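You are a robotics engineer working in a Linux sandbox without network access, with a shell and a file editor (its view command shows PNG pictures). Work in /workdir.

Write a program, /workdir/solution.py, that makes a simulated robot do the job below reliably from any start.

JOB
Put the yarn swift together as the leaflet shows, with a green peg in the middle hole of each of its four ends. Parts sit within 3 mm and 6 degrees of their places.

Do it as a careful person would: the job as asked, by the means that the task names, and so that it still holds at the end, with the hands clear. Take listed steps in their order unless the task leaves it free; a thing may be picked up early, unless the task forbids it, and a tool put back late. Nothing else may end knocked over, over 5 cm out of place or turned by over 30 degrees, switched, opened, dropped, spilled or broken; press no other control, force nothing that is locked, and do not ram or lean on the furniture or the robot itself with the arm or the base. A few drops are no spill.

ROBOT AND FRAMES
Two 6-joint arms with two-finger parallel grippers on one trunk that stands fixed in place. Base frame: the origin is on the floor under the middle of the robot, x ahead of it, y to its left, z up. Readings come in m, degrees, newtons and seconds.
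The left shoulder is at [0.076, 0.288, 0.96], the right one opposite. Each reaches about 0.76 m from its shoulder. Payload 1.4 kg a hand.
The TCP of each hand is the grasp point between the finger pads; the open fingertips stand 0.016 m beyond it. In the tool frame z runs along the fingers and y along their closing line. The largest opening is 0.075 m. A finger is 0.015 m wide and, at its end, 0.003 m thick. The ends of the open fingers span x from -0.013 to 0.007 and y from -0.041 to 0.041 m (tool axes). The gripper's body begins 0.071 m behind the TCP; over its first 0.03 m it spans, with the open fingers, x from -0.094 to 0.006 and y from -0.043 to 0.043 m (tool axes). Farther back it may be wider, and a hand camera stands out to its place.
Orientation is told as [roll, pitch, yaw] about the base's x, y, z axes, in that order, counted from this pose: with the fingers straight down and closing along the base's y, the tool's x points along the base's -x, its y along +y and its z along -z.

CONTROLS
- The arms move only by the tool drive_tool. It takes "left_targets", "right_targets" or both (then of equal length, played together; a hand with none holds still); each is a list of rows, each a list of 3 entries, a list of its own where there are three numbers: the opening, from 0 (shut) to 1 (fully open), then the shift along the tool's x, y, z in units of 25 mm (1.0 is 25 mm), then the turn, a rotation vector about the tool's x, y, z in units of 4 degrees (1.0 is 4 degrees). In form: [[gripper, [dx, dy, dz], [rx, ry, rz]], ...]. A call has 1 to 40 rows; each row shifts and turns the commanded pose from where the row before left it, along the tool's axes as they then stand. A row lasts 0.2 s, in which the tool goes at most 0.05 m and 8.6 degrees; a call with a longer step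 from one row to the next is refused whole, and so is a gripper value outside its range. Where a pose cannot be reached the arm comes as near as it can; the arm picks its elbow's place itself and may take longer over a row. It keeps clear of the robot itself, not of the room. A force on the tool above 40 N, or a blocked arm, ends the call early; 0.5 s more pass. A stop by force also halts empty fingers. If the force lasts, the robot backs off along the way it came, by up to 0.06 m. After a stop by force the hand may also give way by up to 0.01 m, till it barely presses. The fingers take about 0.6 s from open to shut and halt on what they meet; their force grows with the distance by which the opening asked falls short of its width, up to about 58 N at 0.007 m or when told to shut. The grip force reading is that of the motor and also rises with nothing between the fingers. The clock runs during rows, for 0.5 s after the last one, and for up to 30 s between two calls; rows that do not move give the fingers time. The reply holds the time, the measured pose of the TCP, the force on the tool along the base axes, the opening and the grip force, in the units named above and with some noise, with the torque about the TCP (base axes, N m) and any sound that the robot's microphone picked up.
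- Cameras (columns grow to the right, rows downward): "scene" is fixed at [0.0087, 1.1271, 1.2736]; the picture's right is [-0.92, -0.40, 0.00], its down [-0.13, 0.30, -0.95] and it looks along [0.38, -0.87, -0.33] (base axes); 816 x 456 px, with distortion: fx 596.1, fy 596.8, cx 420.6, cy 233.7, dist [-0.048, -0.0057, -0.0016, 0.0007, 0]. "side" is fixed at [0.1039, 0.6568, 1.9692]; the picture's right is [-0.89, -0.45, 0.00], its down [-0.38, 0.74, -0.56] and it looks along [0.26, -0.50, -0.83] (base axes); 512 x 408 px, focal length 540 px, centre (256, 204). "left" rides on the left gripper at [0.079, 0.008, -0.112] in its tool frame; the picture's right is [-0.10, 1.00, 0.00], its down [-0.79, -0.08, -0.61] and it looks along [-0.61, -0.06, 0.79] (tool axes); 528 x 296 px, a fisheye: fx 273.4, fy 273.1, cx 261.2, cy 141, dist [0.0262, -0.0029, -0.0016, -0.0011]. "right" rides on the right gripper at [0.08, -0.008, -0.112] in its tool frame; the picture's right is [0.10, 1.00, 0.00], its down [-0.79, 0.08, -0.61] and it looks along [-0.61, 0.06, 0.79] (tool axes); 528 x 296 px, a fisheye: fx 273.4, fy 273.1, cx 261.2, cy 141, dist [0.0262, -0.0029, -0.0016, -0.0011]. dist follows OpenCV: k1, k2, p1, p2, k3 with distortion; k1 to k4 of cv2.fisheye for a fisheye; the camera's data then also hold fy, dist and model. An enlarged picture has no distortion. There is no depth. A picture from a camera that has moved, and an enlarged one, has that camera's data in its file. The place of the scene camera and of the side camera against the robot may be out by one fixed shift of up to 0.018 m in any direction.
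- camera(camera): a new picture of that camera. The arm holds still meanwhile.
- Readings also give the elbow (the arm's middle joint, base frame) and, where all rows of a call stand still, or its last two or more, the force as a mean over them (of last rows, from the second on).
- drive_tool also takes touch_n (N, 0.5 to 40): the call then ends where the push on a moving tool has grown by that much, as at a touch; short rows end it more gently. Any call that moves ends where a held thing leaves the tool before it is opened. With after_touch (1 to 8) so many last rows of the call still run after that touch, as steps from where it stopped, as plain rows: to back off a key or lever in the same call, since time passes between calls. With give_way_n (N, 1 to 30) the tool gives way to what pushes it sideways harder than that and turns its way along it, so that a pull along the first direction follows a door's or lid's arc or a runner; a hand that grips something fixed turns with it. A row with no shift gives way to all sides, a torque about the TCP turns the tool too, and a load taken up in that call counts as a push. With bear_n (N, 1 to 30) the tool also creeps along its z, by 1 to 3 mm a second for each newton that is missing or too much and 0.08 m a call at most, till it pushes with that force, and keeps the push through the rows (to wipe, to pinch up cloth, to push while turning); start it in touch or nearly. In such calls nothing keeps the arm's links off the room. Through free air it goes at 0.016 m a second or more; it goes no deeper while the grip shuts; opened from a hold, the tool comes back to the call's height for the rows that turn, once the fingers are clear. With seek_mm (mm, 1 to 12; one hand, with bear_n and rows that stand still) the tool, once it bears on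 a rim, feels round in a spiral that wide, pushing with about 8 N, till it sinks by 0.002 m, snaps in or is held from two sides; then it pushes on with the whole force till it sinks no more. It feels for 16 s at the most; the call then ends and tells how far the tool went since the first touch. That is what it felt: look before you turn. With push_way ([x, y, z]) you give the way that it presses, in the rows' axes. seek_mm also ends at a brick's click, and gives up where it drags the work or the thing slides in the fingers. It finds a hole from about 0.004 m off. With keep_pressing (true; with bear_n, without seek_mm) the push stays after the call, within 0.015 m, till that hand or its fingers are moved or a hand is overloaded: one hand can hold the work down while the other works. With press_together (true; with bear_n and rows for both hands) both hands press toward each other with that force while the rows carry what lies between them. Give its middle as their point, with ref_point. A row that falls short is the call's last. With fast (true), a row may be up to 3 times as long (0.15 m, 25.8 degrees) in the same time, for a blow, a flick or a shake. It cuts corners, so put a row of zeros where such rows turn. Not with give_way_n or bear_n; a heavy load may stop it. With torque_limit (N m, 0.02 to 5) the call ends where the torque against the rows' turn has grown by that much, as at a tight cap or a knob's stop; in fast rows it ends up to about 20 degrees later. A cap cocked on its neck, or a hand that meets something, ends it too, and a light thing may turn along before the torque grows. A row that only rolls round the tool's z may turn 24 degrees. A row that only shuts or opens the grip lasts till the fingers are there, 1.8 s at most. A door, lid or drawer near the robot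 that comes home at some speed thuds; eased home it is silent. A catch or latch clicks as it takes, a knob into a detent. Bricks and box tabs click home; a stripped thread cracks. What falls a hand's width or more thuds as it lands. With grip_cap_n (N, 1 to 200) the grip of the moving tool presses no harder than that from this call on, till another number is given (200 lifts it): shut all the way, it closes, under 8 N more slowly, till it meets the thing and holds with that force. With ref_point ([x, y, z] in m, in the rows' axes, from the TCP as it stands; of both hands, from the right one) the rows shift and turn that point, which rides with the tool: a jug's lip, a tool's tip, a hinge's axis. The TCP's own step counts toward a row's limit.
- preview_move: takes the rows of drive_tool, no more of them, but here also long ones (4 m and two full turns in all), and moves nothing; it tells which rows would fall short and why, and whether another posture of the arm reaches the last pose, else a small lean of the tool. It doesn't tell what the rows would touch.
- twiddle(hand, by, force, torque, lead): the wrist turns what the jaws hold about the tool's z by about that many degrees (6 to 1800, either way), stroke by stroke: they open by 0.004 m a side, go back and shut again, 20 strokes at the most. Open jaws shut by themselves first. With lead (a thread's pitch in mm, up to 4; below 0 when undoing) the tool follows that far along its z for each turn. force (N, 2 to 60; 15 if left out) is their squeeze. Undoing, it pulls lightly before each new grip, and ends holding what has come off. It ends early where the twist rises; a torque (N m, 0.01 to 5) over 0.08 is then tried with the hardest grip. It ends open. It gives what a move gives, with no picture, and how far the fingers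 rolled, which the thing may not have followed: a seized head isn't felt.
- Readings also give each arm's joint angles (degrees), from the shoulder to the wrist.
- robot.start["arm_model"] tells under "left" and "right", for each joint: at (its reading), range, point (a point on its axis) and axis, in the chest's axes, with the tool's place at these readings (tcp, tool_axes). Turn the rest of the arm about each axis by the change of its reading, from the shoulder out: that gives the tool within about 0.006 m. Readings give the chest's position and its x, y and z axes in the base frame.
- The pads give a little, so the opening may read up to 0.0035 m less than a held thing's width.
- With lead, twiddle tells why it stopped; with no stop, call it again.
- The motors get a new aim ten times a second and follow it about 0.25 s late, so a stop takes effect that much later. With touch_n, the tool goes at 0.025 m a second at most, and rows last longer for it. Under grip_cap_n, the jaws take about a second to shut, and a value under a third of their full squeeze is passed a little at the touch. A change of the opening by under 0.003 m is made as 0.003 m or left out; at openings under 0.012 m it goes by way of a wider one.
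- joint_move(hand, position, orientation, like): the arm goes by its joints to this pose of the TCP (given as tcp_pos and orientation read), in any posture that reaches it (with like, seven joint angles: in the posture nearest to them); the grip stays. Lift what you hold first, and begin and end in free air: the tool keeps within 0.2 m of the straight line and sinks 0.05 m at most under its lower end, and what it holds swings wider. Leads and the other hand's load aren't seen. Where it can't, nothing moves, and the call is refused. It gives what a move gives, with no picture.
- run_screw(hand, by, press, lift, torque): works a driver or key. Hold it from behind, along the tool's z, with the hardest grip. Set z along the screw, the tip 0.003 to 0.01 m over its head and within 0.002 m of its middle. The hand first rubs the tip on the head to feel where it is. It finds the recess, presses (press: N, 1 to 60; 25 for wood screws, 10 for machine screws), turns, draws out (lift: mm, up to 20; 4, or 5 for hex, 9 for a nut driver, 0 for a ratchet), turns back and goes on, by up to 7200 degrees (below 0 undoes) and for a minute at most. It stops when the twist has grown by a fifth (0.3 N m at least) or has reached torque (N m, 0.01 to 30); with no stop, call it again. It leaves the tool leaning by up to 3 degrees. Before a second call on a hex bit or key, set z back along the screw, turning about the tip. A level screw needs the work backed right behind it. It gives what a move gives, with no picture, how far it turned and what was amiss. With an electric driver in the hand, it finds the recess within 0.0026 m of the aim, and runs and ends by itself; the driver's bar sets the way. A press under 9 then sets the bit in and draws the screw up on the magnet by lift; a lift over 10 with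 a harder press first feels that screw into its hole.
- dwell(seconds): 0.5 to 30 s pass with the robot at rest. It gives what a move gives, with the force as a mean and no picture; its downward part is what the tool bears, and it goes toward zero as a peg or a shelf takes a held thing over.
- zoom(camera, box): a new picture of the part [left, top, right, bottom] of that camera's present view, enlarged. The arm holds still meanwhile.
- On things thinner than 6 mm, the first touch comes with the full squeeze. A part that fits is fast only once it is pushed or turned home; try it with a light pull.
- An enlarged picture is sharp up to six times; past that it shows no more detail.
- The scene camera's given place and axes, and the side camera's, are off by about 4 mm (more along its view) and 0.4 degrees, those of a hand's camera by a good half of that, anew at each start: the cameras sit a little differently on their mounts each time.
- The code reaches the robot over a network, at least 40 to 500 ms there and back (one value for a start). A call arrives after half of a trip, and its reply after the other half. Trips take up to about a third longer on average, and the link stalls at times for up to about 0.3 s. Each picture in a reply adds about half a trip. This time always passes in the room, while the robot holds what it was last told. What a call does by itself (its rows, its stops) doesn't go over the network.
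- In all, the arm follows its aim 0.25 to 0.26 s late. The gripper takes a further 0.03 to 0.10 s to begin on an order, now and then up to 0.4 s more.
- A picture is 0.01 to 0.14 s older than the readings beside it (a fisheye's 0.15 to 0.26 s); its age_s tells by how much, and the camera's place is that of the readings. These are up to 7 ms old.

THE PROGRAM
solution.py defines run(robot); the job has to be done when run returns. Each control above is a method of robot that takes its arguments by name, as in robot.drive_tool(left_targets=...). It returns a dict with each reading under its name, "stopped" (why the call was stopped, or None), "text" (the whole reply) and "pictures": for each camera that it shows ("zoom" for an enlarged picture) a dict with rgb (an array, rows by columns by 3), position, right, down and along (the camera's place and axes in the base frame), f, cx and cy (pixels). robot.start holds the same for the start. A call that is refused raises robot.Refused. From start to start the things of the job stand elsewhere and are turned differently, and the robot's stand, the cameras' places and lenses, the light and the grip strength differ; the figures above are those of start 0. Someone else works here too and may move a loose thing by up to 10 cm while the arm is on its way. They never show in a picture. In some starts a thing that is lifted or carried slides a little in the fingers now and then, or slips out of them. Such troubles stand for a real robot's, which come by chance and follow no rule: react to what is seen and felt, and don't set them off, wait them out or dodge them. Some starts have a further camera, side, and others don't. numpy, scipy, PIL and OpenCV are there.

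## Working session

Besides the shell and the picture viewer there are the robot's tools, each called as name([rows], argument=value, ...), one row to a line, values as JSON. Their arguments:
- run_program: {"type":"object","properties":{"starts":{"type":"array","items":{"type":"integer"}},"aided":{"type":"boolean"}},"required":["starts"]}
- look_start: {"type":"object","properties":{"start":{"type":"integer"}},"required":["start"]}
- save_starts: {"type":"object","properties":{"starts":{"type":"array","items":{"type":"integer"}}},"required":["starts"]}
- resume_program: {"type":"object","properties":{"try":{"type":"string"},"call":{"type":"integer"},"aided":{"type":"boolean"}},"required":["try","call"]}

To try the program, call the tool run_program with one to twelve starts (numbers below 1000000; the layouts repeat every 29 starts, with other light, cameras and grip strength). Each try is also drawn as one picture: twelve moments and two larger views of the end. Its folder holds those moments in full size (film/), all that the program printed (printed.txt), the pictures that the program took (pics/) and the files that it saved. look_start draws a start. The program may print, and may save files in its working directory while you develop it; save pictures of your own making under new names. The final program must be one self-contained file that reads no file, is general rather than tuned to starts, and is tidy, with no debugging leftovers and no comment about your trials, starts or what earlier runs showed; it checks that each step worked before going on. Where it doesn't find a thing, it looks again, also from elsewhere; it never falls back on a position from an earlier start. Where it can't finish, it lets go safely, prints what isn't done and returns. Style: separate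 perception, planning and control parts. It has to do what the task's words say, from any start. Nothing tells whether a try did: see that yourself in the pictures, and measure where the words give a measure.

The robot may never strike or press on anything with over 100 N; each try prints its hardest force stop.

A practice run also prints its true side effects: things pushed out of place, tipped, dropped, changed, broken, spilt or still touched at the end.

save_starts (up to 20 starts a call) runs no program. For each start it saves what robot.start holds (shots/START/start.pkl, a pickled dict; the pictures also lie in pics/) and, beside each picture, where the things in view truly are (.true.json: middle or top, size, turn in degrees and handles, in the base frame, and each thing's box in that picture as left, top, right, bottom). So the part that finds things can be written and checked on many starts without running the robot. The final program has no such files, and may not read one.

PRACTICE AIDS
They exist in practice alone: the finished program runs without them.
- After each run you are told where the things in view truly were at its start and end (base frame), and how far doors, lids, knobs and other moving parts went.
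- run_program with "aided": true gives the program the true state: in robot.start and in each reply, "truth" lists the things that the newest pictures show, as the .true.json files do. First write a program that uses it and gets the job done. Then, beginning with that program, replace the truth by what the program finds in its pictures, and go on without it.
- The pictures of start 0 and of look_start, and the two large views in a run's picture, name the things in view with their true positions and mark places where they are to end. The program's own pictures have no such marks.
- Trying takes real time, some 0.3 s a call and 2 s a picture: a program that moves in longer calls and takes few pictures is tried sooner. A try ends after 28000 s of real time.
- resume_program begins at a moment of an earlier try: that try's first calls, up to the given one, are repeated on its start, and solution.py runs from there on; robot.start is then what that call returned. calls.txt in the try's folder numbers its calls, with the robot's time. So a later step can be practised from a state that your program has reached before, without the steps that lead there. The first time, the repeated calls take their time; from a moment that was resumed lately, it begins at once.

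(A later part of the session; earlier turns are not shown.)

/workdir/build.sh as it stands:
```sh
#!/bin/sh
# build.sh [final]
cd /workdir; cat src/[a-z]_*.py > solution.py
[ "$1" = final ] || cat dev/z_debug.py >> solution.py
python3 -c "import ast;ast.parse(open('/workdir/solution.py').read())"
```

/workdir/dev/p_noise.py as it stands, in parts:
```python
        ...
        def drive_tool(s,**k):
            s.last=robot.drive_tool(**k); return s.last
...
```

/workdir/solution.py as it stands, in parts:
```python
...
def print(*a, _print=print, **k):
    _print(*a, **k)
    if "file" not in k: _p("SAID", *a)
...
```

```bash
cd /workdir; cat dev/resume.py; ls -lt dev/*.py | head -30 | awk '{print $6,$7,$8,$9}'; grep -l "RIG" dev/*.py; ls runs | tail -30 | tr '\n' ' '
```

```text
"""resume.py RUNFOLDER CALL : builds solution.py so that it goes on from the state after that call of the run (a step's start, or the call before a look)"""
import sys, pickle, base64, subprocess
L=pickle.load(open(f'/workdir/runs/{sys.argv[1]}/rec.pkl','rb'))['looks']; n=int(sys.argv[2])
subprocess.run('/workdir/build.sh')
open('/workdir/solution.py','a').write('_RESUME = %r\n'%base64.b64encode(L[-n] if -n in L else L[n+1]).decode())
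Dec 30 23:35 dev/t116.py
Dec 30 23:34 dev/t115.py
Dec 30 23:33 dev/t114.py
Dec 30 23:33 dev/t113.py
Dec 30 23:32 dev/t112.py
Dec 30 23:31 dev/t111.py
Dec 30 22:43 dev/t110.py
Dec 30 22:42 dev/t109.py
Dec 30 22:42 dev/t108.py
Dec 30 22:39 dev/t107.py
Dec 30 21:35 dev/t106.py
Dec 30 21:34 dev/t105.py
Dec 30 21:30 dev/t104.py
Dec 30 18:16 dev/t103.py
Dec 30 18:16 dev/relook.py
Dec 30 18:15 dev/t102.py
Dec 30 14:40 dev/rig.py
Dec 30 14:40 dev/z_debug.py
Dec 30 14:39 dev/t101.py
Dec 30 13:31 dev/t100.py
Dec 30 13:23 dev/t99.py
Dec 30 12:27 dev/t96.py
Dec 30 12:23 dev/t95.py
Dec 30 11:03 dev/t98.py
Dec 30 11:02 dev/t97.py
Dec 30 10:22 dev/t94.py
Dec 30 10:22 dev/t93.py
Dec 30 10:21 dev/t92.py
Dec 30 09:24 dev/t91.py
Dec 30 07:59 dev/bias.py
dev/rig.py
dev/t101.py
dev/t107.py
dev/t111.py
dev/t116.py
069_start23 069_start24 069_start25 069_start26 069_start27 069_start28 071_start24 071_start48 071_start49 071_start50 071_start51 071_start52 071_start53 071_start54 071_start55 071_start56 071_start57 071_start82 072_start106 072_start48 072_start54 072_start77 072_start78 072_start79 072_start80 072_start81 072_start83 072_start84 072_start85 072_start86 
```

```bash
cd /workdir; cat dev/rig.py; cat dev/t100.py; python3 - <<'E'
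import sys; sys.path.insert(0,'dev')
import os; os.chdir('dev')
os.system('python3 t100.py 060,065,067,071,072 | cut -c1-220 | tail -40')
E
```

```text
# ---- grip rig (development only)
def _state():
    T=_STATE["last"].get("truth") or []
    b=[t for t in T if t['name'].endswith('base')]; arms=[t for t in T if t['name'].endswith('swift arm')]
    if not b or not arms: return None
    o=np.array(b[0]['centre'])
    return o,arms[0]['yaw'],[t for t in T if 'yarn peg' in t['name'] and np.linalg.norm((t['centre']-o)[:2])<0.13 and abs(t['centre'][2]-0.822)<0.012],max(min(t['tilt'],180-t['tilt']) for t in arms)
def _shaken(A,B,tcp):
    if not A or not B: return -1
    spin=wrap(B[1]-A[1],90); d=0
    for t in A[2]:
        if np.linalg.norm(tcp-t['centre'])<0.06: continue
        u=min(B[2],key=lambda u:np.linalg.norm(np.subtract(u['centre'],t['centre'])),default=None)
        d=max(d,99 if u is None or np.linalg.norm(np.subtract(u['centre'],t['centre']))>0.03 else abs(wrap(u['yaw']-t['yaw']-spin,360)))
    return d
def _shut(hand,how):
    def jaw(w,cap): hand.order=w/75; hand._note(hand.robot.drive_tool(**{hand.side+'_targets':[[w/75,[0,0,0],[0,0,0]]]*2},grip_cap_n=cap))
    if how=='soft': jaw(0,3); A=_state(); jaw(0,200)
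    if how=='soft1': jaw(0,1); A=_state(); jaw(0,200)
    if how=='fast': jaw(0,200); A=_state()
    if how=='cap8': jaw(0,8); A=_state(); jaw(0,200)
    if how=='step': jaw(21,200); jaw(18,200); A=_state(); jaw(14,200); jaw(0,200)
    return A
_HOWS,_OFF,_ROUNDS=('fast','fast','cap8'),0.0,(7,6)
_set_opening=Hand.set_opening
def _rig(self):
    rng=np.random.default_rng(_STATE['call']); scene=self.scene; reach=Builder.reach_for
    for rnd in range(_ROUNDS[0]):
        step=self.steps[rng.integers(4)]; name=step.name; hand=self.use(list(SIDES)[int(scene.things[name].place[1]<0)])
        self.search_swift()
        holds=[Transfer(hand.arm,g,s,s,c) for g in grips_for(SEATED_PEG)[2:8:2] for c,s,_ in stances(hand.arm,scene.things[name].pose,g,scene.besides(name),(0.0,)) if c<8]
        rad=unit((scene.things[name].place-scene.swift[:3,3])[:2])
        holds=[h for h in holds if (abs(rad@(scene.things[name].pose@turn('z',h.spin)@h.grip.tool)[:2,1])>0.75)==(rnd%3==2)]
        if not holds: continue
        plan=holds[rng.integers(len(holds))]; reach(self,name,plan,False)
        for k in range(_ROUNDS[1]):
            how=_HOWS[rng.integers(len(_HOWS))]; rec={}
            def reach_for(self,name,plan,exactly):
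                for _ in range(8):
                    hand.nudge(scene.things[name].pose@plan.grip.tool); self.look()
                    P=inverse(hand.pose)@scene.things[name].pose; a=P[:3,2]; p=P[:3,3]-(P[:3,3]@a)*a
                    if abs(p[1])<0.0012: break
                rec.update(y=1000*p[1],roll=np.degrees(a[1]),read=hand.read,A=_state(),n=_STATE['call'],
                           ang=np.degrees(np.arccos(abs(unit((scene.things[name].place-scene.swift[:3,3])[:2])@hand.pose[:2,1]))))
            def shut(hand,w):
                Hand.set_opening=_set_opening
                rec['B']=_shut(hand,how); rec['m']=1000*(inverse(rec['read'])@hand.read)[:3,3]; hand.wait(1.0); rec['C']=_state()
            Builder.reach_for,Hand.set_opening=reach_for,shut
            tcp=scene.things[name].place+0.04*UP
            try: self.take(step,plan)
            finally:
                Builder.reach_for,Hand.set_opening=reach,_set_opening
                if 'C' in rec:
                    d=_shaken(rec['A'],rec['C'],tcp)
                    _p('RIG grip',rec['n'],how,step.host[:2],'ang %.0f y %.1f roll %.1f'%(rec['ang'],rec['y'],rec['roll']),'m %.1f %.1f %.1f'%tuple(rec['m']),'first %d then %d'%(_shaken(rec['A'],rec['B'],tcp),d),
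                       'base %.1f tilt %d'%(1000*np.linalg.norm(rec['C'][0]-rec['A'][0]),rec['C'][3]) if rec['A'] and rec['C'] else '')
            if d>2.5: hand.wait(8.0)
            A=_state(); self.ease_off(step); B=_state(); lift=Misfit.of(scene.things[name],self.seat(step)).height
            scene.things[name]=Item(SEATED_PEG,hand.pose@self.load.pose); self.load=None; scene.built[name]=scene.built[step.host]@step.place
            hand.set_opening(0.04); hand.wait(1.0); C=_state(); e=_shaken(B,C,tcp)
            _p('RIG open',_STATE['call'],'lift %.1f ease %d then %d'%(1000*lift,_shaken(A,B,tcp),e))
            if max(d,e)>2.5: break
            self.look(unsure=[name])
        hand.move(raised(hand.pose,0.09),pace=0.012)
        if max(d,e)>2.5:
            hand.wait(8.0); self.search_swift(); S=_state()
            if S and len(S[2])<4: return _p('RIG peg lost')
_build=Builder.build
def _build_and_rig(self):
    _build(self); S=_state()
    print("BUILT", _STATE['call'], S and (len(S[2]),[round(1000*t['centre'][2]) for t in S[2]],S[3]))
    try: _rig(self)
    except Exception: _p('RIG ended',_tb.format_exc()[-600:])
    self.load=None; self.hand.set_opening(0.04); self.hand.move(raised(self.hand.pose,max(0,TABLE+0.2-self.hand.pose[2,3])))
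Builder.build=_build_and_rig
"""every call with loose pegs on the swift: did a loose peg turn in its hole (sign of shaking)? grouped by what the call did"""
from relook import *
import collections,re
S=collections.defaultdict(lambda:[0,0,0]); ev=[]
for f in sorted(sum([glob.glob('/workdir/runs/'+p+'_start*') for p in sys.argv[1].split(',')],[])):
    if not os.path.exists(f+'/rec.pkl'): continue
    R=Run(f); prev=None; order={}; quiet=99
    for n,c in enumerate(R.calls,1):
        T=R.truth(n); b=[t for t in T if t['name'].endswith('base')]; arms=[t for t in T if t['name'].endswith('swift arm')]
        side='left' if 'left_targets' in c[1] else 'right' if 'right_targets' in c[1] else None
        kind=c[0]
        if side:
            o=c[1][side+'_targets'][0][0]
            kind='cap%d'%c[1]['grip_cap_n'] if c[1].get('grip_cap_n') else 'open' if o>order.get(side,1) else 'shut' if o<order.get(side,1) else 'move'
            order[side]=o
        if not b or len(arms)<2: continue
        o=np.array(b[0]['centre']); 
        tcps={s:np.array(c[2][s+'_tcp_pos']) for s in SIDES if s+'_tcp_pos' in c[2]}
        if tcps: last=tcps; widths={s:c[2][s+'_gripper_width'] for s in SIDES}
        pegs=[t for t in T if 'yarn peg' in t['name'] and np.linalg.norm((t['centre']-o)[:2])<0.13 and abs(t['centre'][2]-0.822)<0.012]
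        loose=[t for t in pegs if all(np.linalg.norm(last[s]-t['centre'])>0.06 for s in last)]
        if side and kind=='move':
            near=[t for t in T if 'yarn peg' in t['name'] and np.linalg.norm(last[side]-t['centre'])<0.06]
            kind='move-held-in' if near and widths[side]<0.017 and near[0]['centre'][2]<0.841 and np.linalg.norm((near[0]['centre']-o)[:2])<0.13 else 'move'
        if side and kind in('open','shut') and not any(np.linalg.norm(last[side]-t['centre'])<0.06 for t in pegs): kind+='-far'
        cur=(o,arms[0]['yaw'],loose)
        if prev and prev[2]:
            spin=wrap(arms[0]['yaw']-prev[1],90); d=0
            for t in prev[2]:
                u=min(pegs,key=lambda u:np.linalg.norm(np.subtract(u['centre'],t['centre'])),default=None)
                d=max(d,99 if u is None or np.linalg.norm(np.subtract(u['centre'],t['centre']))>0.03 else abs(wrap(u['yaw']-t['yaw']-spin,360)))
            if quiet>3:
                S[kind][0]+=1; S[kind][1]+=d>2.5; S[kind][2]+=d>8
                if d>2.5: ev.append((f[-12:],n,kind,len(prev[2]),int(d),'base %.0f'%(1000*np.linalg.norm(o-prev[0]))))
            quiet=0 if d>2.5 else quiet+1
        prev=cur
for k,v in S.items(): print(k,v)
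for e in ev: print(*e)
zoom [4671, 1, 1]
move [3665, 3, 2]
shut-far [240, 0, 0]
open [390, 2, 2]
cap3 [95, 6, 6]
cap200 [147, 2, 1]
move-held-in [1213, 1, 1]
dwell [271, 0, 0]
cap1 [45, 6, 6]
shut [69, 1, 0]
open-far [4, 0, 0]
060_start183 268 cap3 1 12 base 3
065_start186 360 cap3 3 99 base 1
065_start187 404 cap3 3 11 base 0
065_start187 428 cap3 3 36 base 3
065_start188 529 cap1 3 99 base 7
065_start189 388 cap1 3 99 base 17
065_start190 439 cap1 3 35 base 3
065_start191 651 cap3 3 44 base 11
065_start192 704 cap200 3 7 base 1
065_start203 566 cap200 3 21 base 3
065_start204 556 cap1 3 22 base 8
065_start205 425 cap1 3 48 base 13
065_start206 515 cap3 3 56 base 4
065_start207 659 cap1 3 99 base 2
/071_start48 187 zoom 1 22 base 1
/071_start48 401 shut 3 4 base 2
/071_start48 881 move 2 6 base 1
/071_start48 931 move-held-in 2 99 base 5
/071_start54 401 open 3 99 base 1
/072_start54 424 open 2 103 base 2
/072_start54 457 move 1 99 base 17
/072_start54 590 move 2 99 base 6
```

```bash
cd /workdir; sed -n 420,426p runs/072_start54/calls.txt | cut -c1-260; cat > dev/exp.py <<'E'
import numpy as np
def show(tag, r):
    T=r.get('truth') or []; b=[t for t in T if t['name'].endswith('base')]
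    if not b: return print(tag,'no base')
    o=np.array(b[0]['centre']); arms=[t for t in T if t['name'].endswith('swift arm')]
    pegs=sorted([t for t in T if 'yarn peg' in t['name']],key=lambda t:np.arctan2(*(t['centre']-o)[1::-1]))
    print(tag,'b%d,%d'%tuple(np.round(o[:2]*1000)),' '.join('a%d/%d/%d'%(round(t['centre'][2]*1000)-779,t['yaw'],min(t['tilt'],180-t['tilt'])) for t in arms),
       ' '.join('p%d/%d/%d'%(round(t['centre'][2]*1000)-822,t['yaw'],t['tilt']) for t in pegs),r.get('right_tcp_pos'),r.get('right_force'),r.get('right_gripper_width'),r.get('right_grasp_force'),'L',r.get('left_tcp_pos'))
def run(robot):
    def jaw(w,n=4,d=(0,0,0),**k):
        r=robot.drive_tool(right_targets=[[w/75,[x/25/n for x in d],[0,0,0]]]*n,**k); show('jaw %s'%w,r); return r
    jaw(0,2)
    exec(V)
    for _ in range(3): show('dwell',robot.dwell(seconds=2))
E
cat > dev/mkexp.sh <<'E'
#!/bin/sh
cd /workdir; cp dev/exp.py solution.py; echo "V='''$1'''" >> solution.py
E
chmod +x dev/mkexp.sh; dev/mkexp.sh "jaw(40)"
```

```text
420 668.8 s drive_tool
421 669.0 s zoom
422 670.9 s drive_tool
423 671.1 s zoom
424 673.6 s drive_tool
425 676.2 s drive_tool
426 676.4 s zoom
```

resume_program(try="runs/072_start54", call=423, aided=true)

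```text
start 54: the program ran to its end; ended at 682 s after 5 calls; force stops 0; side effects: swift peg is still touched; picture: runs/073_start54/film.png
truly, at the start (base frame, m): swift base middle [0.453, 0.009, 0.77], turned 94.0 degrees; dark cross foot middle [0.473, 0.238, 0.763], turned 5.0 degrees; bearing disc middle [0.628, -0.312, 0.75], turned -95.0 degrees; swift arm middle [0.466, 0.318, 0.763], turned 5.0 degrees; swift arm middle [0.459, 0.398, 0.763], turned 5.0 degrees; green yarn peg middle [0.357, -0.244, 0.798], turned -94.0 degrees; green yarn peg middle [0.349, -0.343, 0.798], turned -94.0 degrees; green yarn peg middle [0.456, -0.251, 0.798], turned -94.0 degrees; green yarn peg middle [0.449, -0.351, 0.798], turned -94.0 degrees; closet door middle [0.327, -0.716, 1.056], slid to 0.88 (shut 0.0, open 0.88); swift bar board middle [0.466, 0.318, 0.747], turned -85.0 degrees; swift peg board middle [0.452, -0.311, 0.752], turned -94.0 degrees
truly, at the end (base frame, m): swift base middle [0.456, 0.019, 0.77], turned 94.0 degrees; dark cross foot middle [0.456, 0.019, 0.749], turned 4.0 degrees; bearing disc middle [0.456, 0.019, 0.764], turned -67.0 degrees; swift arm middle [0.456, 0.019, 0.779], turned -81.0 degrees; swift arm middle [0.456, 0.019, 0.781], turned 9.0 degrees; green yarn peg middle [0.29, 0.166, 0.748], turned 97.0 degrees; green yarn peg middle [0.471, -0.084, 0.822], turned 66.0 degrees; green yarn peg middle [0.44, 0.123, 0.825], turned -11.0 degrees; green yarn peg middle [0.562, 0.035, 0.816], turned 20.0 degrees; swift bar board middle [0.466, 0.318, 0.747], turned -85.0 degrees; swift peg board middle [0.451, -0.311, 0.752], turned -94.0 degrees; yarn swift leaflet middle [0.817, -0.113, 0.873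], turned -91.0 degrees
truly, parts that move: closet door slides from 0 (shut) to 880 (open) mm: 880 at the start, 880 to 880 on the way, 880 at the end
jaw 0 b454,9 a0/-85/0 a0/5/0 p0/-107/0 p3/-57/2 p0/-12/0 p0/-14/0 [0.4654, -0.0999, 0.8399] [-0.6, -0.1, 0.5] 0.0146 51.8 L [0.4504, 0.0994, 0.8435]
jaw 40 b463,10 a0/-79/0 a0/12/1 p2/-94/2 p1/-68/3 p4/31/1 p1/-18/1 [0.4661, -0.0999, 0.839] [0.0, 0.4, 0.4] 0.0395 0.1 L [0.4495, 0.0984, 0.8438]
dwell b465,13 a1/-79/2 a2/11/3 p8/-46/5 p1/0/5 p-3/0/3 p2/-22/2 [0.4661, -0.0999, 0.8389] [-0.3, -0.1, 0.3] 0.0395 0.0 L [0.4509, 0.0992, 0.8439]
dwell b469,15 a1/-76/2 a3/14/4 p3/6/6 p4/25/1 p4/27/5 p4/-13/1 [0.466, -0.0999, 0.8388] [0.0, 0.0, -1.1] 0.0395 0.1 L [0.4515, 0.0987, 0.8444]
dwell b455,19 a0/-81/1 a0/9/1 p1/65/2 p-1/17/4 p3/-11/1 p-74/97/90 [0.466, -0.0999, 0.8388] [-0.8, 0.0, -0.2] 0.0395 0.1 L [0.4509, 0.0988, 0.8441]
```

```bash
cd /workdir; dev/mkexp.sh "jaw(11,3);jaw(14.5,3);jaw(17.6,4);jaw(40)"
```

```text
(no output)
```

resume_program(try="runs/072_start54", call=423, aided=true)

```text
start 54: the program ran to its end; ended at 687 s after 8 calls; force stops 0; side effects: swift peg is still touched; picture: runs/074_start54/film.png
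truly, at the start (base frame, m): swift base middle [0.453, 0.009, 0.77], turned 94.0 degrees; dark cross foot middle [0.473, 0.238, 0.763], turned 5.0 degrees; bearing disc middle [0.628, -0.312, 0.75], turned -95.0 degrees; swift arm middle [0.466, 0.318, 0.763], turned 5.0 degrees; swift arm middle [0.459, 0.398, 0.763], turned 5.0 degrees; green yarn peg middle [0.357, -0.244, 0.798], turned -94.0 degrees; green yarn peg middle [0.349, -0.343, 0.798], turned -94.0 degrees; green yarn peg middle [0.456, -0.251, 0.798], turned -94.0 degrees; green yarn peg middle [0.449, -0.351, 0.798], turned -94.0 degrees; closet door middle [0.327, -0.716, 1.056], slid to 0.88 (shut 0.0, open 0.88); swift bar board middle [0.466, 0.318, 0.747], turned -85.0 degrees; swift peg board middle [0.452, -0.311, 0.752], turned -94.0 degrees
truly, at the end (base frame, m): swift base middle [0.454, 0.009, 0.77], turned 95.0 degrees; dark cross foot middle [0.454, 0.009, 0.749], turned 5.0 degrees; bearing disc middle [0.454, 0.009, 0.764], turned -61.0 degrees; swift arm middle [0.454, 0.009, 0.779], turned -85.0 degrees; swift arm middle [0.454, 0.009, 0.779], turned 5.0 degrees; green yarn peg middle [0.35, 0.0, 0.822], turned -107.0 degrees; green yarn peg middle [0.463, -0.096, 0.822], turned -54.0 degrees; green yarn peg middle [0.446, 0.114, 0.822], turned -14.0 degrees; green yarn peg middle [0.559, 0.018, 0.822], turned -12.0 degrees; swift bar board middle [0.466, 0.318, 0.747], turned -85.0 degrees; swift peg board middle [0.451, -0.311, 0.752], turned -94.0 degrees; yarn swift leaflet middle [0.817, -0.113, 0.873], turned -91.0 degrees
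truly, parts that move: closet door slides from 0 (shut) to 880 (open) mm: 880 at the start, 880 to 880 on the way, 880 at the end
jaw 0 b454,9 a0/-85/0 a0/5/0 p0/-107/0 p3/-57/2 p0/-12/0 p0/-14/0 [0.4655, -0.0998, 0.8399] [-1.2, 0.4, 0.9] 0.0146 51.3 L [0.4506, 0.0994, 0.8437]
jaw 11 b454,9 a0/-85/0 a0/5/0 p0/-107/0 p3/-57/2 p0/-12/0 p0/-14/0 [0.4656, -0.0998, 0.8397] [0.3, 0.9, 1.3] 0.0148 27.6 L [0.4507, 0.0994, 0.8437]
jaw 14.5 b454,9 a0/-85/0 a0/5/0 p0/-107/0 p3/-57/2 p0/-12/0 p0/-14/0 [0.4655, -0.0995, 0.8397] [-1.8, 0.0, 0.5] 0.0146 51.7 L [0.4507, 0.0994, 0.8438]
jaw 17.6 b454,9 a0/-85/0 a0/5/0 p0/-107/0 p0/-54/0 p0/-12/0 p0/-14/0 [0.4654, -0.1, 0.8378] [-0.6, 0.0, 0.4] 0.0176 0.0 L [0.4507, 0.0994, 0.8438]
jaw 40 b454,9 a0/-85/0 a0/5/0 p0/-107/0 p0/-54/0 p0/-12/0 p0/-14/0 [0.4655, -0.1002, 0.8372] [-1.5, -0.7, 0.1] 0.0395 0.1 L [0.4507, 0.0994, 0.8438]
dwell b454,9 a0/-85/0 a0/5/0 p0/-107/0 p0/-54/0 p0/-12/0 p0/-14/0 [0.4655, -0.1002, 0.8372] [-1.5, -1.3, 0.7] 0.0395 0.1 L [0.4507, 0.0994, 0.8438]
dwell b454,9 a0/-85/0 a0/5/0 p0/-107/0 p0/-54/0 p0/-12/0 p0/-14/0 [0.4656, -0.1001, 0.8372] [-0.6, 0.2, 0.8] 0.0395 0.0 L [0.4507, 0.0995, 0.8437]
dwell b454,9 a0/-85/0 a0/5/0 p0/-107/0 p0/-54/0 p0/-12/0 p0/-14/0 [0.4656, -0.1001, 0.8372] [-0.8, -0.2, 0.6] 0.0395 0.0 L [0.4507, 0.0995, 0.8437]
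```

```bash
cd /workdir; ls; cat build.sh; cat dev/mkexp.sh; cat dev/exp.py; wc -l src/*.py
```

```text
bak
build.sh
dev
pics
runs
shots
solution.py
src
start0
summ.py
#!/bin/sh
# build.sh [final]
cd /workdir; cat src/[a-z]_*.py > solution.py
[ "$1" = final ] || cat dev/z_debug.py >> solution.py
python3 -c "import ast;ast.parse(open('/workdir/solution.py').read())"
#!/bin/sh
cd /workdir; cp dev/exp.py solution.py; echo "V='''$1'''" >> solution.py
import numpy as np
def show(tag, r):
    T=r.get('truth') or []; b=[t for t in T if t['name'].endswith('base')]
    if not b: return print(tag,'no base')
    o=np.array(b[0]['centre']); arms=[t for t in T if t['name'].endswith('swift arm')]
    pegs=sorted([t for t in T if 'yarn peg' in t['name']],key=lambda t:np.arctan2(*(t['centre']-o)[1::-1]))
    print(tag,'b%d,%d'%tuple(np.round(o[:2]*1000)),' '.join('a%d/%d/%d'%(round(t['centre'][2]*1000)-779,t['yaw'],min(t['tilt'],180-t['tilt'])) for t in arms),
       ' '.join('p%d/%d/%d'%(round(t['centre'][2]*1000)-822,t['yaw'],t['tilt']) for t in pegs),r.get('right_tcp_pos'),r.get('right_force'),r.get('right_gripper_width'),r.get('right_grasp_force'),'L',r.get('left_tcp_pos'))
def run(robot):
    def jaw(w,n=4,d=(0,0,0),**k):
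        r=robot.drive_tool(right_targets=[[w/75,[x/25/n for x in d],[0,0,0]]]*n,**k); show('jaw %s'%w,r); return r
    jaw(0,2)
    exec(V)
    for _ in range(3): show('dwell',robot.dwell(seconds=2))
   440 src/a_geometry.py
   816 src/b_perception.py
   346 src/c_planning.py
   153 src/d_control.py
   766 src/e_job.py
  2521 total
```

```bash
cd /workdir; cat src/d_control.py
```

```text
# ======================================================================================
# Control
# ======================================================================================

ROW_SHIFT, ROW_TURN, ROWS_PER_CALL = 0.025, 4.0, 40
LARGEST_LAG = spread(20, 25, 4, 4)
WIDE_VIEW = np.radians([-41, -31, 41, 31])


class Mishap(Exception):
    """A step went wrong in a way that calls for a fresh look and another go."""


class SwiftLost(Mishap):
    """The swift is not where it was last seen."""


class Hand:
    """One arm with its gripper and camera; all poses are true ones, as far as they are known."""

    def __init__(self, robot, side):
        self.robot, self.side, self.arm = robot, side, ArmModel(side)
        self._note(robot.start)
        shot = robot.start["pictures"][side]
        self.focal, self.centre, self.size = shot["f"], (shot["cx"], shot["cy"]), shot["rgb"].shape[1::-1]
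        self.mount = self.told_mount = inverse(self.read) @ camera_pose(shot)
        self.aim, self.order = self.read, min(1.0, self.opening / FULL_OPENING)
        self.lag, self.trail, self.gains = np.zeros(6), np.zeros(6), None

    def _note(self, reply):
        angles = reply[f"{self.side}_orientation"]
        self.read = rigid(Rotation.from_euler("xyz", angles, degrees=True).as_matrix() @ FINGERS_DOWN,
                          reply[f"{self.side}_tcp_pos"])
        self.opening = reply[f"{self.side}_gripper_width"]

    @property
    def pose(self):
        return self.arm.true_pose(self.read)

    @property
    def eye(self):
        return (self.pose @ self.mount)[:3, 3]

    @property
    def strain(self):
        """By how much a push or the arm's weight keeps the reading from the aim, beyond the joints' play."""
        return sway_between(self.read, forward(self.side, joints_of(self.side, self.aim)[0] - self.trail))

    @property
    def bears_down(self):
        return self.strain[2] < -0.0045

    def _drive(self, aims):
        """Sends the commanded pose through the aims; returns whether the arm could reach them all."""
        aims = [self.aim, *aims, aims[-1]]
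        steps = [untwist(inverse(first) @ second) for first, second in zip(aims, aims[1:])]
        rows = [[self.order, (step[:3] / ROW_SHIFT).tolist(), (np.degrees(step[3:]) / ROW_TURN).tolist()]
                for step in steps]
        for step in np.diff(joints_of(self.side, np.array(aims))[0], axis=0):
            self.trail = np.clip(self.trail + step, -JOINT_PLAY, JOINT_PLAY)
        reached = True
        for first in range(0, len(rows), ROWS_PER_CALL):
            reply = self.robot.drive_tool(**{f"{self.side}_targets": rows[first:first + ROWS_PER_CALL]})
            self._note(reply)
            if reply["stopped"]:
                self.aim = self.read
                raise Mishap(f"the {self.side} hand was stopped ({reply['stopped']})")
            reached &= "out of reach" not in reply["text"]
        reached &= np.all(abs(sway_between(self.read, aims[-1])) < LARGEST_LAG)
        self.aim = aims[-1] if reached else self.read
        return reached

    def _glide(self, waypoints, pace):
        """Rows' aims through the waypoints, easing in and out of each leg.

        The arm strays from its readings where the joints' errors change quickly, so it goes slowly there.
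        """
        aims, start, shares = [], self.aim, np.linspace(0, 1, 9)
        for end in waypoints:
            poses = blend(self.side, start, end, shares)
            joints, errors = joints_of(self.side, np.array(poses))[0], [self.arm.joint_errors(pose) for pose in poses]
            steps = np.c_[np.array([apart(*pair) for pair in zip(poses, poses[1:])]) / (pace, 4),
                          np.diff(joints, axis=0) / 4.5, np.diff(errors, axis=0) / 0.6]
            rows = np.r_[0, np.cumsum(abs(steps).max(axis=1))]
            count = int(np.ceil(rows[-1] - 0.01))
            eased = rows[-1] * (1 - np.cos(np.pi * np.arange(1, count) / max(count, 1))) / 2
            aims += blend(self.side, start, end, np.interp(eased, rows, shares)) + [end] * (count > 0)
            start = end
        return aims or [start]

    def move(self, *waypoints, pace=0.025):
        """Goes through free air; returns whether it has come near the last waypoint."""
        for path in (waypoints, waypoints[-1:]):
            if self._drive(self._glide([self.arm.read_pose(pose) for pose in path], pace)):
                break
        return apart(self.pose, waypoints[-1])[0] < 0.03

    def nudge(self, goal, pace=0.008, touching=False):
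        """Goes to a pose nearby, making up for the arm's sag and for the play of joints that turn back."""
        start = joints_of(self.side, self.aim)[0] - self.trail
        if not touching:
            self.lag = np.clip(self.strain, -spread(8, 8, 3, 3), spread(8, 15, 3, 3))
        goal = self.arm.read_pose(goal)
        end = joints_of(self.side, swayed(goal[:3, 3], self.lag) @ goal)[0]
        trail = np.where(abs(end - start) > JOINT_PLAY / 4, np.sign(end - start) * JOINT_PLAY, self.trail)
        self._drive(self._glide([forward(self.side, joints + trail) for joints in (start, end)], pace))

    def give(self, point):
        """The motion by which the soft arm yields to one newton that pushes up at the point."""
        joints, tip = joints_of(self.side, self.read)[0], self.pose[:3, 3]
        slopes = np.array([sway_between(self.read, forward(self.side, joints + 0.01 * step)) for step in np.eye(6)])
        slopes /= np.radians(0.01)
        return slopes.T @ (slopes @ np.r_[UP, np.cross(point - tip, UP)] / JOINT_STIFFNESS)

    def press(self, point, force):
        """Pushes straight down at the point with about this force, and lets up again."""
        low = swayed(self.aim[:3, 3], -force * self.give(point)) @ self.aim
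        self._drive(blend(self.side, self.aim, low, [0.2, 0.4, 0.6, 0.8, 1, 1, 1, 0.6, 0.3, 0]))

    def stir(self, radius):
        """Circles sideways about the present aim, to free a part that rests on a rim."""
        angles = np.radians(np.arange(0, 481, 40))
        self._drive([shift(radius * np.cos(angle), radius * np.sin(angle)) @ self.aim for angle in angles] + [self.aim])

    def set_opening(self, opening):
        self.order = opening / FULL_OPENING
        self._drive([self.aim] * 3)

    def wait(self, seconds):
        self._note(self.robot.dwell(seconds=seconds))

    def view_of(self, points):
        """The angles, left, top, right and bottom, within which the camera sees the points."""
        local = carry(inverse(self.pose @ self.mount), points)
        angles = unit(local[:, :2]) * np.arctan2(np.hypot(local[:, 0], local[:, 1]), local[:, 2])[:, None]
        return np.r_[angles.min(axis=0) - 0.05, angles.max(axis=0) + 0.05]

    def picture(self, reckoning, view):
        box = np.clip(view * self.focal + np.tile(self.centre, 2), 0, np.tile(self.size, 2))
        shot = self.robot.zoom(camera=self.side, box=[int(edge) for edge in box])["pictures"]["zoom"]
        self.read = camera_pose(shot) @ inverse(self.told_mount)
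        picture = Picture(shot, self.mount, *reckoning.expect(self.arm, self.read), self.opening, self.gains)
        self.gains = picture.gains
        return picture

    def recentre(self, offset):
        """Takes in that the camera shows the middle of the jaws this far along the tool's y."""
        self.mount = shift(y=-offset) @ self.mount
        self.arm.errors[self.arm.TOOL] += (0, 1000 * offset, 0)
```

```bash
cd /workdir; sed -n 1,400p src/e_job.py
```

```text
SURVEY_POINTS = [(0.45, 0.3), (0.45, 0.03), (0.58, 0.32), (0.72, 0.4), (0.6, 0.05), (0.36, 0.28), (0.33, 0.03)]


class Unfinished(Exception):
    """The job cannot be taken any further."""


@dataclass
class Load:
    """What the working hand holds."""
    name: str
    plan: Transfer
    pose: np.ndarray    # in the tool frame
    origin: np.ndarray  # where it was taken from
    slopes: dict = field(default_factory=dict)  # of the swift's arms, as this hand saw them before it touched them


class Workplace:
    """The two hands, what they know of the table, and their ways of moving and looking about."""

    def __init__(self, robot):
        self.hands = {side: Hand(robot, side) for side in SIDES}
        self.arms = [hand.arm for hand in self.hands.values()]
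        self.scene = Scene()
        self.reckoning = Reckoning(self.arms, self.scene)
        self.hand = None    # the hand at work
        self.load = None

    def travel(self, goal):
        hand, load, points = self.hand, self.load, np.zeros((0, 3))
        if load:
            points = carry(load.pose, self.scene.things[load.name].shape.edges["point"][::3])
        obstacles = self.scene.obstacles(load and load.name)
        return hand.move(*plan_route(hand.arm, hand.pose, goal, hand.opening, points, obstacles))

    def park(self):
        if self.hand:
            self.travel(rest_pose(self.hand.side))
        self.hand = None

    def use(self, side):
        if self.hand is not self.hands[side]:
            self.park()
            self.hand = self.hands[side]
        return self.hand

    def look(self, view=WIDE_VIEW, unsure=(), missing=(), swift_lost=False, far=False):
        """Takes a picture, updates the scene and the arms' models; returns the names seen.

        Unless it looks far, it leaves out distant things that were once seen from nearer.
        """
        scene, hand, load = self.scene, self.hand, self.load
        picture = hand.picture(self.reckoning, view)
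        if load:
            shape = scene.things[load.name].shape
            doubt = spread((0.4, 1), 0.5, (0.7, 1.5), 0.7 if shape.boxes else 0.01)
            scene.things[load.name] = Item(shape, picture.tool @ load.pose, doubt, True, inverse(load.pose)[:3, 3])
        sighting = Sighting(picture, scene)
        if swift_lost:
            sighting.find_swift()
        new = [name for name in missing if sighting.discover(name)]
        scene.things.update(sighting.items)
        limit = FARTHEST_VIEW if far else NEAR_VIEW
        near = [name for name, item in scene.things.items() if name not in BOARDS and not item.held
                and picture.remoteness(item.place) < max(limit, 1.2 * item.remoteness)]
        if scene.built and np.hypot(*(hand.pose - scene.swift)[:2, 3]) < ARM_LENGTH / 2:
            near += scene.built
        wanted = new + near + ([load.name] if load else [])
        guesses = {name: scene.expected(name) for name in scene.things if name in wanted}
        for name in unsure:
            guess = scene.expected(name)
            guesses[name] = replace(guess, spread=spread(3, 3, 3, 3 if guess.shape.boxes else 0.01))
        for name in [*new, *unsure]:
            if name not in scene.built:
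                self.reckoning.forget(name)
        sighting.recognise(guesses, unsure)
        self.reckoning.learn(hand.arm, hand.read, sighting.picture.tool, sighting.items, guesses)
        motion = hand.pose @ inverse(sighting.picture.tool)
        scene.update({name: item.moved(motion) for name, item in sighting.items.items()}, unsure)
        if load and load.name in sighting.items:
            load.pose = inverse(hand.pose) @ scene.things[load.name].pose
        return set(sighting.items)

    def missing(self):
        return [name for name in SHAPES if name not in self.scene.things]

    def survey(self, least=0):
        """Looks the table over with both hands until every thing is found."""
        views = itertools.product((0, 35, -35), SURVEY_POINTS, ("right", "left"))
        for count, (swing, (x, y), side) in enumerate(views):
            if count >= least and not self.missing():
                return
            hand = self.use(side)
            self.travel(overview(hand.arm, (x, y * SIDES[side]), swing))
            self.look(missing=self.missing(), far=True)
        raise Unfinished("could not find the " + ", ".join(self.missing()))

    def lose(self, name, place):
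        self.scene.built.pop(name, None)
        self.scene.things.pop(name)
        self.scene.lost[name] = place

    def search(self, name):
        """Looks for a thing that is no longer where it was: nearby first, then all over."""
        place = self.scene.lost[name]
        hand = self.use(min(SIDES, key=lambda side: np.linalg.norm(place - ARM_ROOT[side])))
        for swing in (0, 40, -40):
            self.travel(overview(hand.arm, place, swing))
            if name in self.look(missing=[name], far=True):
                return
        self.survey()

    def views_of_swift(self, unsure=()):
        """Looks at the swift from side after side, however it was shifted or spun; yields the names seen."""
        scene = self.scene
        wanted = [name for name in (*FEET, *ARMS) if name in scene.built and name not in unsure]
        for swing in (0, 35, -35, 65, -65):
            self.travel(overview(self.hand.arm, scene.swift[:3, 3], swing))
            for swift_lost in (False, True):
                before = scene.swift, scene.spin
                seen = self.look(unsure=unsure, swift_lost=swift_lost, far=True)
                if wanted[-1] in seen and len(seen & set(wanted)) >= min(2, len(wanted)):
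                    yield seen
                    break
                scene.swift, scene.spin = before
                scene.arrange(scene.built)

    def search_swift(self):
        if not any(self.views_of_swift()):
            raise Unfinished("could not find the swift")


# ======================================================================================
# The job
# ======================================================================================

@dataclass(eq=False)
class Step:
    """A part and where it belongs."""
    name: str
    place: np.ndarray   # the part's final pose, in the frame of its host
    host: str           # the part that it goes into; None for the swift's axis or the table
    gate: float         # its height over that place where it meets the pin or the hole
    handles: tuple = ()     # the steps whose pegs the other hand can hold the arms by; first that of the same arm


@dataclass
class Misfit:
    """How a part stands to its seat."""
    height: float
    miss: np.ndarray    # of its leading end from the seat's axis, along the room's x and y
    lean: float
    twist: float

    @classmethod
    def of(cls, item, seat):
        local = inverse(seat) @ item.pose
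        end = carry(local, (0, 0, -TENON_LENGTH * (item.shape is PEG))) * (1, 1, 0)
        return cls(local[2, 3], (seat[:3, :3] @ end)[:2], lean_of(local),
                   abs(wrap(yaw_of(local), 180)) if item.shape.boxes else 0.0)


class Builder(Workplace):
    """Takes the parts one by one and fits them."""

    def __init__(self, robot):
        super().__init__(robot)
        self.helper = None  # while the other hand steadies the swift: that hand, its load and the load's step

    def seat(self, step):
        """The part's place on its host as that was last seen."""
        return (self.scene.things[step.host].pose if step.host else self.scene.swift) @ step.place

    @staticmethod
    def hosts(step):
        """The parts that show where the seat is."""
        return {step.host} if step.host else set(FEET)

    def level_seat(self, step, turned=0.0):
        """The part's place with the swift at rest, and its arms turned on by this much."""
        swift = self.scene.swift
        rest = self.scene.place_of(step.host) if step.host else swift
        return swift @ turn("z", turned) @ inverse(swift) @ rest @ step.place

    def seats(self, step):
        """Where the hand has to bring the part: a peg also turns the arms back square."""
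        return [self.level_seat(step, turned) for turned in (0.0, -self.scene.spin)[:1 + (step.name in PEGS)]]

    def steadied(self, step, takes):
        """A way to fit a peg while the other hand holds a seated one: transfer, that one's step and hold; or None."""
        scene, seat = self.scene, self.level_seat(step)
        for handle in step.handles:
            plans = handle.name in scene.built and plan_steadied(
                self.arms, takes, seat, scene.things[handle.name], scene.swift[:3, 3],
                scene.besides(step.name, handle.name))
            if plans:
                return plans[0], handle, plans[1]
        return None

    def tool_at(self, seat, height):
        """The tool pose that holds the load this high over the seat."""
        return raised(seat, height) @ turn("z", self.load.plan.seat_spin) @ inverse(self.load.pose)

    # ---- taking and letting go

    def spot_again(self, name):
        """Makes sure that a thing is still where the hand is going."""
        if name not in self.look():
            self.hand.move(raised(self.hand.pose, 0.03))
            if name in self.scene.built:
                raise SwiftLost("the swift is not where it was")
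            self.lose(name, self.scene.things[name].place)
            raise Mishap(f"the {name} is not where it was")

    def reach_for(self, name, plan, exactly):
        """Brings the open fingers round the part, looking before every step.

        A part on the swift has to be exactly between them: one finger ahead of the other shakes the loose pegs out.
        """
        hand, grip, things = self.use(plan.arm.side), plan.grip, self.scene.things
        self.scene.reorient(name, plan.spin)
        clear, lined_up = grip.depth + 0.012, False
        edge_on = things[name].shape is DISC and not grip.fine  # is how the camera would see it from the grip
        hand.set_opening(grip.opening)
        self.travel(raised(things[name].pose @ grip.tool, clear + 0.04))
        for count in range(24 if exactly else 16):
            if not lined_up:
                self.spot_again(name)
            elif not edge_on:
                self.look()     # from this low the part may be hard to make out
            grasp = things[name].pose @ grip.tool
            off = (hand.pose - grasp)[:3, 3]
            aside, angle = np.hypot(*off[:2]), apart(hand.pose, grasp)[1]
            near = np.linalg.norm(off) < (0.0025 if exactly else 0.0018) + 0.0002 * count and angle < 2 + 0.1 * count
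            centred = (abs(off @ grasp[:3, 1]) < 0.0003 + 0.00003 * count
                       and abs(hand.pose - grasp)[2, 1] < np.radians(0.7 + 0.03 * count))
            if near and (centred or not exactly):
                return
            if aside > 0.015 and off[2] < clear - 0.005:
                hand.nudge(raised(hand.pose, clear - off[2]))
            lined_up = off[2] < clear + 0.01 and aside < 0.0045 and angle < 4
            hand.nudge(raised(grasp, 0.0 if lined_up else clear))
        if off[2] > 0.003:
            self.scene.snags += [Item(SNAG, grasp @ shift(0, way * grip.opening / 2, 0.012)) for way in (-1, 1)]
        raise Mishap(f"the hand did not get to the {name}")

    def take(self, step, plan):
        """Grips a part, and lifts it unless it is on the pin or in its hole already."""
        name, scene, started = step.name, self.scene, self.is_started(step)
        self.reach_for(name, plan, exactly=started)
        hand, item = self.hand, scene.things[name]
        if started and not item.shape.boxes:
            plan = replace(plan, seat_spin=yaw_of(inverse(self.seat(step)) @ item.pose))
        hand.set_opening(0.0)
        if abs(hand.opening - plan.grip.width) > 0.005:
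            hand.set_opening(plan.grip.opening)
            raise Mishap(f"the fingers did not close on the {name}")
        load = self.load = Load(name, plan, inverse(hand.pose) @ item.pose, item.pose, scene.slopes())
        scene.built.pop(name, None)
        if item.shape is SEATED_PEG:
            scene.things[name] = replace(item, shape=PEG)
            if item.place[2] < TABLE + SOCKET_TOP + 0.005:
                scene.sockets.append(Item(SOCKET, item.pose))
        if not started:
            hand.move(raised(hand.pose, 0.04), pace=0.008)
        if name in self.watch_load():
            offset = carry(load.pose, plan.grip.tool[:3, 3])[1]
            hand.recentre(offset)
            load.pose = shift(y=-offset) @ load.pose

    def holds(self):
        return self.hand.opening > self.load.plan.grip.width - 0.008

    def watch_load(self, view=WIDE_VIEW):
        """Looks at the held part and what is around it; returns the names seen."""
        if not self.holds():
            raise Mishap(f"the {self.load.name} has slipped out")
        return self.look(view)

    def let_go(self):
        hand, name, grip, things = self.hand, self.load.name, self.load.plan.grip, self.scene.things
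        shape, pose = things[name].shape, hand.pose @ self.load.pose
        things[name] = Item(SEATED_PEG if shape is PEG and lean_of(pose) < 45 else shape, pose)
        self.load = None
        hand.set_opening(grip.opening)
        hand.move(raised(hand.pose, grip.depth + 0.04), pace=0.012)

    def leave_in_place(self, step):
        self.let_go()
        self.scene.built[step.name] = self.scene.built.get(step.host, np.eye(4)) @ step.place

    def put_back(self):
        self.load.plan = replace(self.load.plan, seat_spin=0.0)
        self.set_down(self.load.origin)

    def set_down(self, place):
        """Sets the held part on the table, lets go of it and sees where it has come to rest."""
        name = self.load.name
        self.travel(self.tool_at(place, 0.03))
        for _ in range(6):
            self.watch_load()
            height = self.scene.things[name].place[2] - place[2, 3]
            if height < 0.0015:
                break
            self.hand.nudge(self.tool_at(place, 0.004 if height > 0.015 else -0.002))
        self.let_go()
        if name not in self.look(unsure=[name]):
            self.lose(name, place[:3, 3])

    def drag(self, name, plan):
        """Draws a flat part nearer with the shut fingertips."""
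        hand, things = self.use(plan.arm.side), self.scene.things

        def touch(height):
            return shift(*things[name].place + height * UP) @ plan.tool

        hand.set_opening(0.0)
        self.travel(touch(0.06))
        for height in (0.02, 0.006, 0.005):
            self.look()
            hand.nudge(touch(height))
        hand.nudge(touch(-0.007))
        hand.nudge(shift(*plan.way) @ touch(-0.007), touching=True)
        hand.move(raised(hand.pose, 0.05), pace=0.012)
        hand.set_opening(FULL_OPENING)
        self.lose(name, things[name].place + plan.way)

    def fetch(self, step):
        """Takes a part for fitting or, if it lies badly for that, brings it to lie better."""
        name, scene, seats, started = step.name, self.scene, self.seats(step), self.is_started(step)
        scene.settle(name)
        takes = ways_to_take(self.arms, scene.things[name], scene.besides(name), fitting=False)
        plans = not started and self.steadied(step, takes)
        plan = plans[0] if plans else plan_transfer(takes, seats, scene.besides(name))
        if not started and (not plan or plan.cost > CLASH):
            if scene.things[name].remoteness > NEAR_VIEW and name not in scene.lost:
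                return self.lose(name, scene.things[name].place)    # so that it is looked at from nearer
            relay = plan_relay(self.arms, scene, name, takes, seats)
            drag = name == "disc" and (not relay or relay[1].cost > CLASH) and plan_drag(self.arms, scene, name)
            if drag:
                return self.drag(name, drag)
            if relay:
                self.take(step, relay[1])
                return self.set_down(relay[0])
        if plan:
            self.take(step, plan)
        elif scene.snags:
            scene.snags = []
        else:
            raise Unfinished(f"the {name} is out of reach")

    # ---- fitting

    def measure(self, step, close=True):
        """The held part's misfit, from one picture that shows both the part and its seat."""
        view = WIDE_VIEW
        if close and step.name in PEGS:
            around = carry(self.seat(step), corners((-0.04, -0.04, 0), (0.04, 0.04, 0)))
            top = carry(self.hand.pose @ self.load.pose, [(0, 0, PEG_LENGTH + 0.005)])
            view = self.hand.view_of(np.r_[around, top])
        for view in (view, WIDE_VIEW):
            seen = self.watch_load(view)
            if step.name in seen and seen & self.hosts(step):
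                return Misfit.of(self.scene.things[step.name], self.seat(step))
        if step.name in seen:
            raise SwiftLost("the swift is not where it was")
        raise Mishap(f"the {step.name} cannot be made out between the fingers")

    def carry_over(self, step):
        """Brings the held peg over its place, higher than the seated ones."""
        if not self.travel(self.tool_at(self.level_seat(step), step.gate + PEG_LENGTH + 0.015)):
            raise Mishap(f"the hand did not get over the {step.name}'s place")

    def steady(self, step, handle, plan):
        """Has the other hand hold a seated peg.

        An arm tips at a light touch, and as it springs back it shakes the loose pegs out.
        """
        worker, load = self.hand, self.load
        if worker.pose[1, 3] * SIDES[worker.side] < 0:    # it stands in the other arm's way
            self.carry_over(step)
        self.hand, self.load, self.scene.other_hand = self.hands[plan.arm.side], None, [Item(HAND, worker.pose)]
        try:
            self.take(handle, plan)
        finally:
            self.helper = self.hand, self.load, handle
            self.hand, self.load, self.scene.other_hand = worker, load, [Item(HAND, self.hand.pose)]

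    def lift_of(self, step):
        """How far a peg in its hole is off its seat; what seems to be a miss is an error along the line of sight."""
        into_seat = inverse(self.seat(step))
        shoulder = carry(into_seat, self.scene.things[step.name].place)
        sight = shoulder - carry(into_seat, self.hand.eye)
        return shoulder[2] - np.clip(sight[2] * (shoulder[:2] @ sight[:2]) / (sight[:2] @ sight[:2]), -0.0015, 0.0015)

    def ease_off(self, step):
        """Moves a held peg in its hole until it hangs just clear of its arm and the arms lie as they did at rest.

        Arms that drop back level, even by half a degree, can shake the loose pegs out.
        """
```

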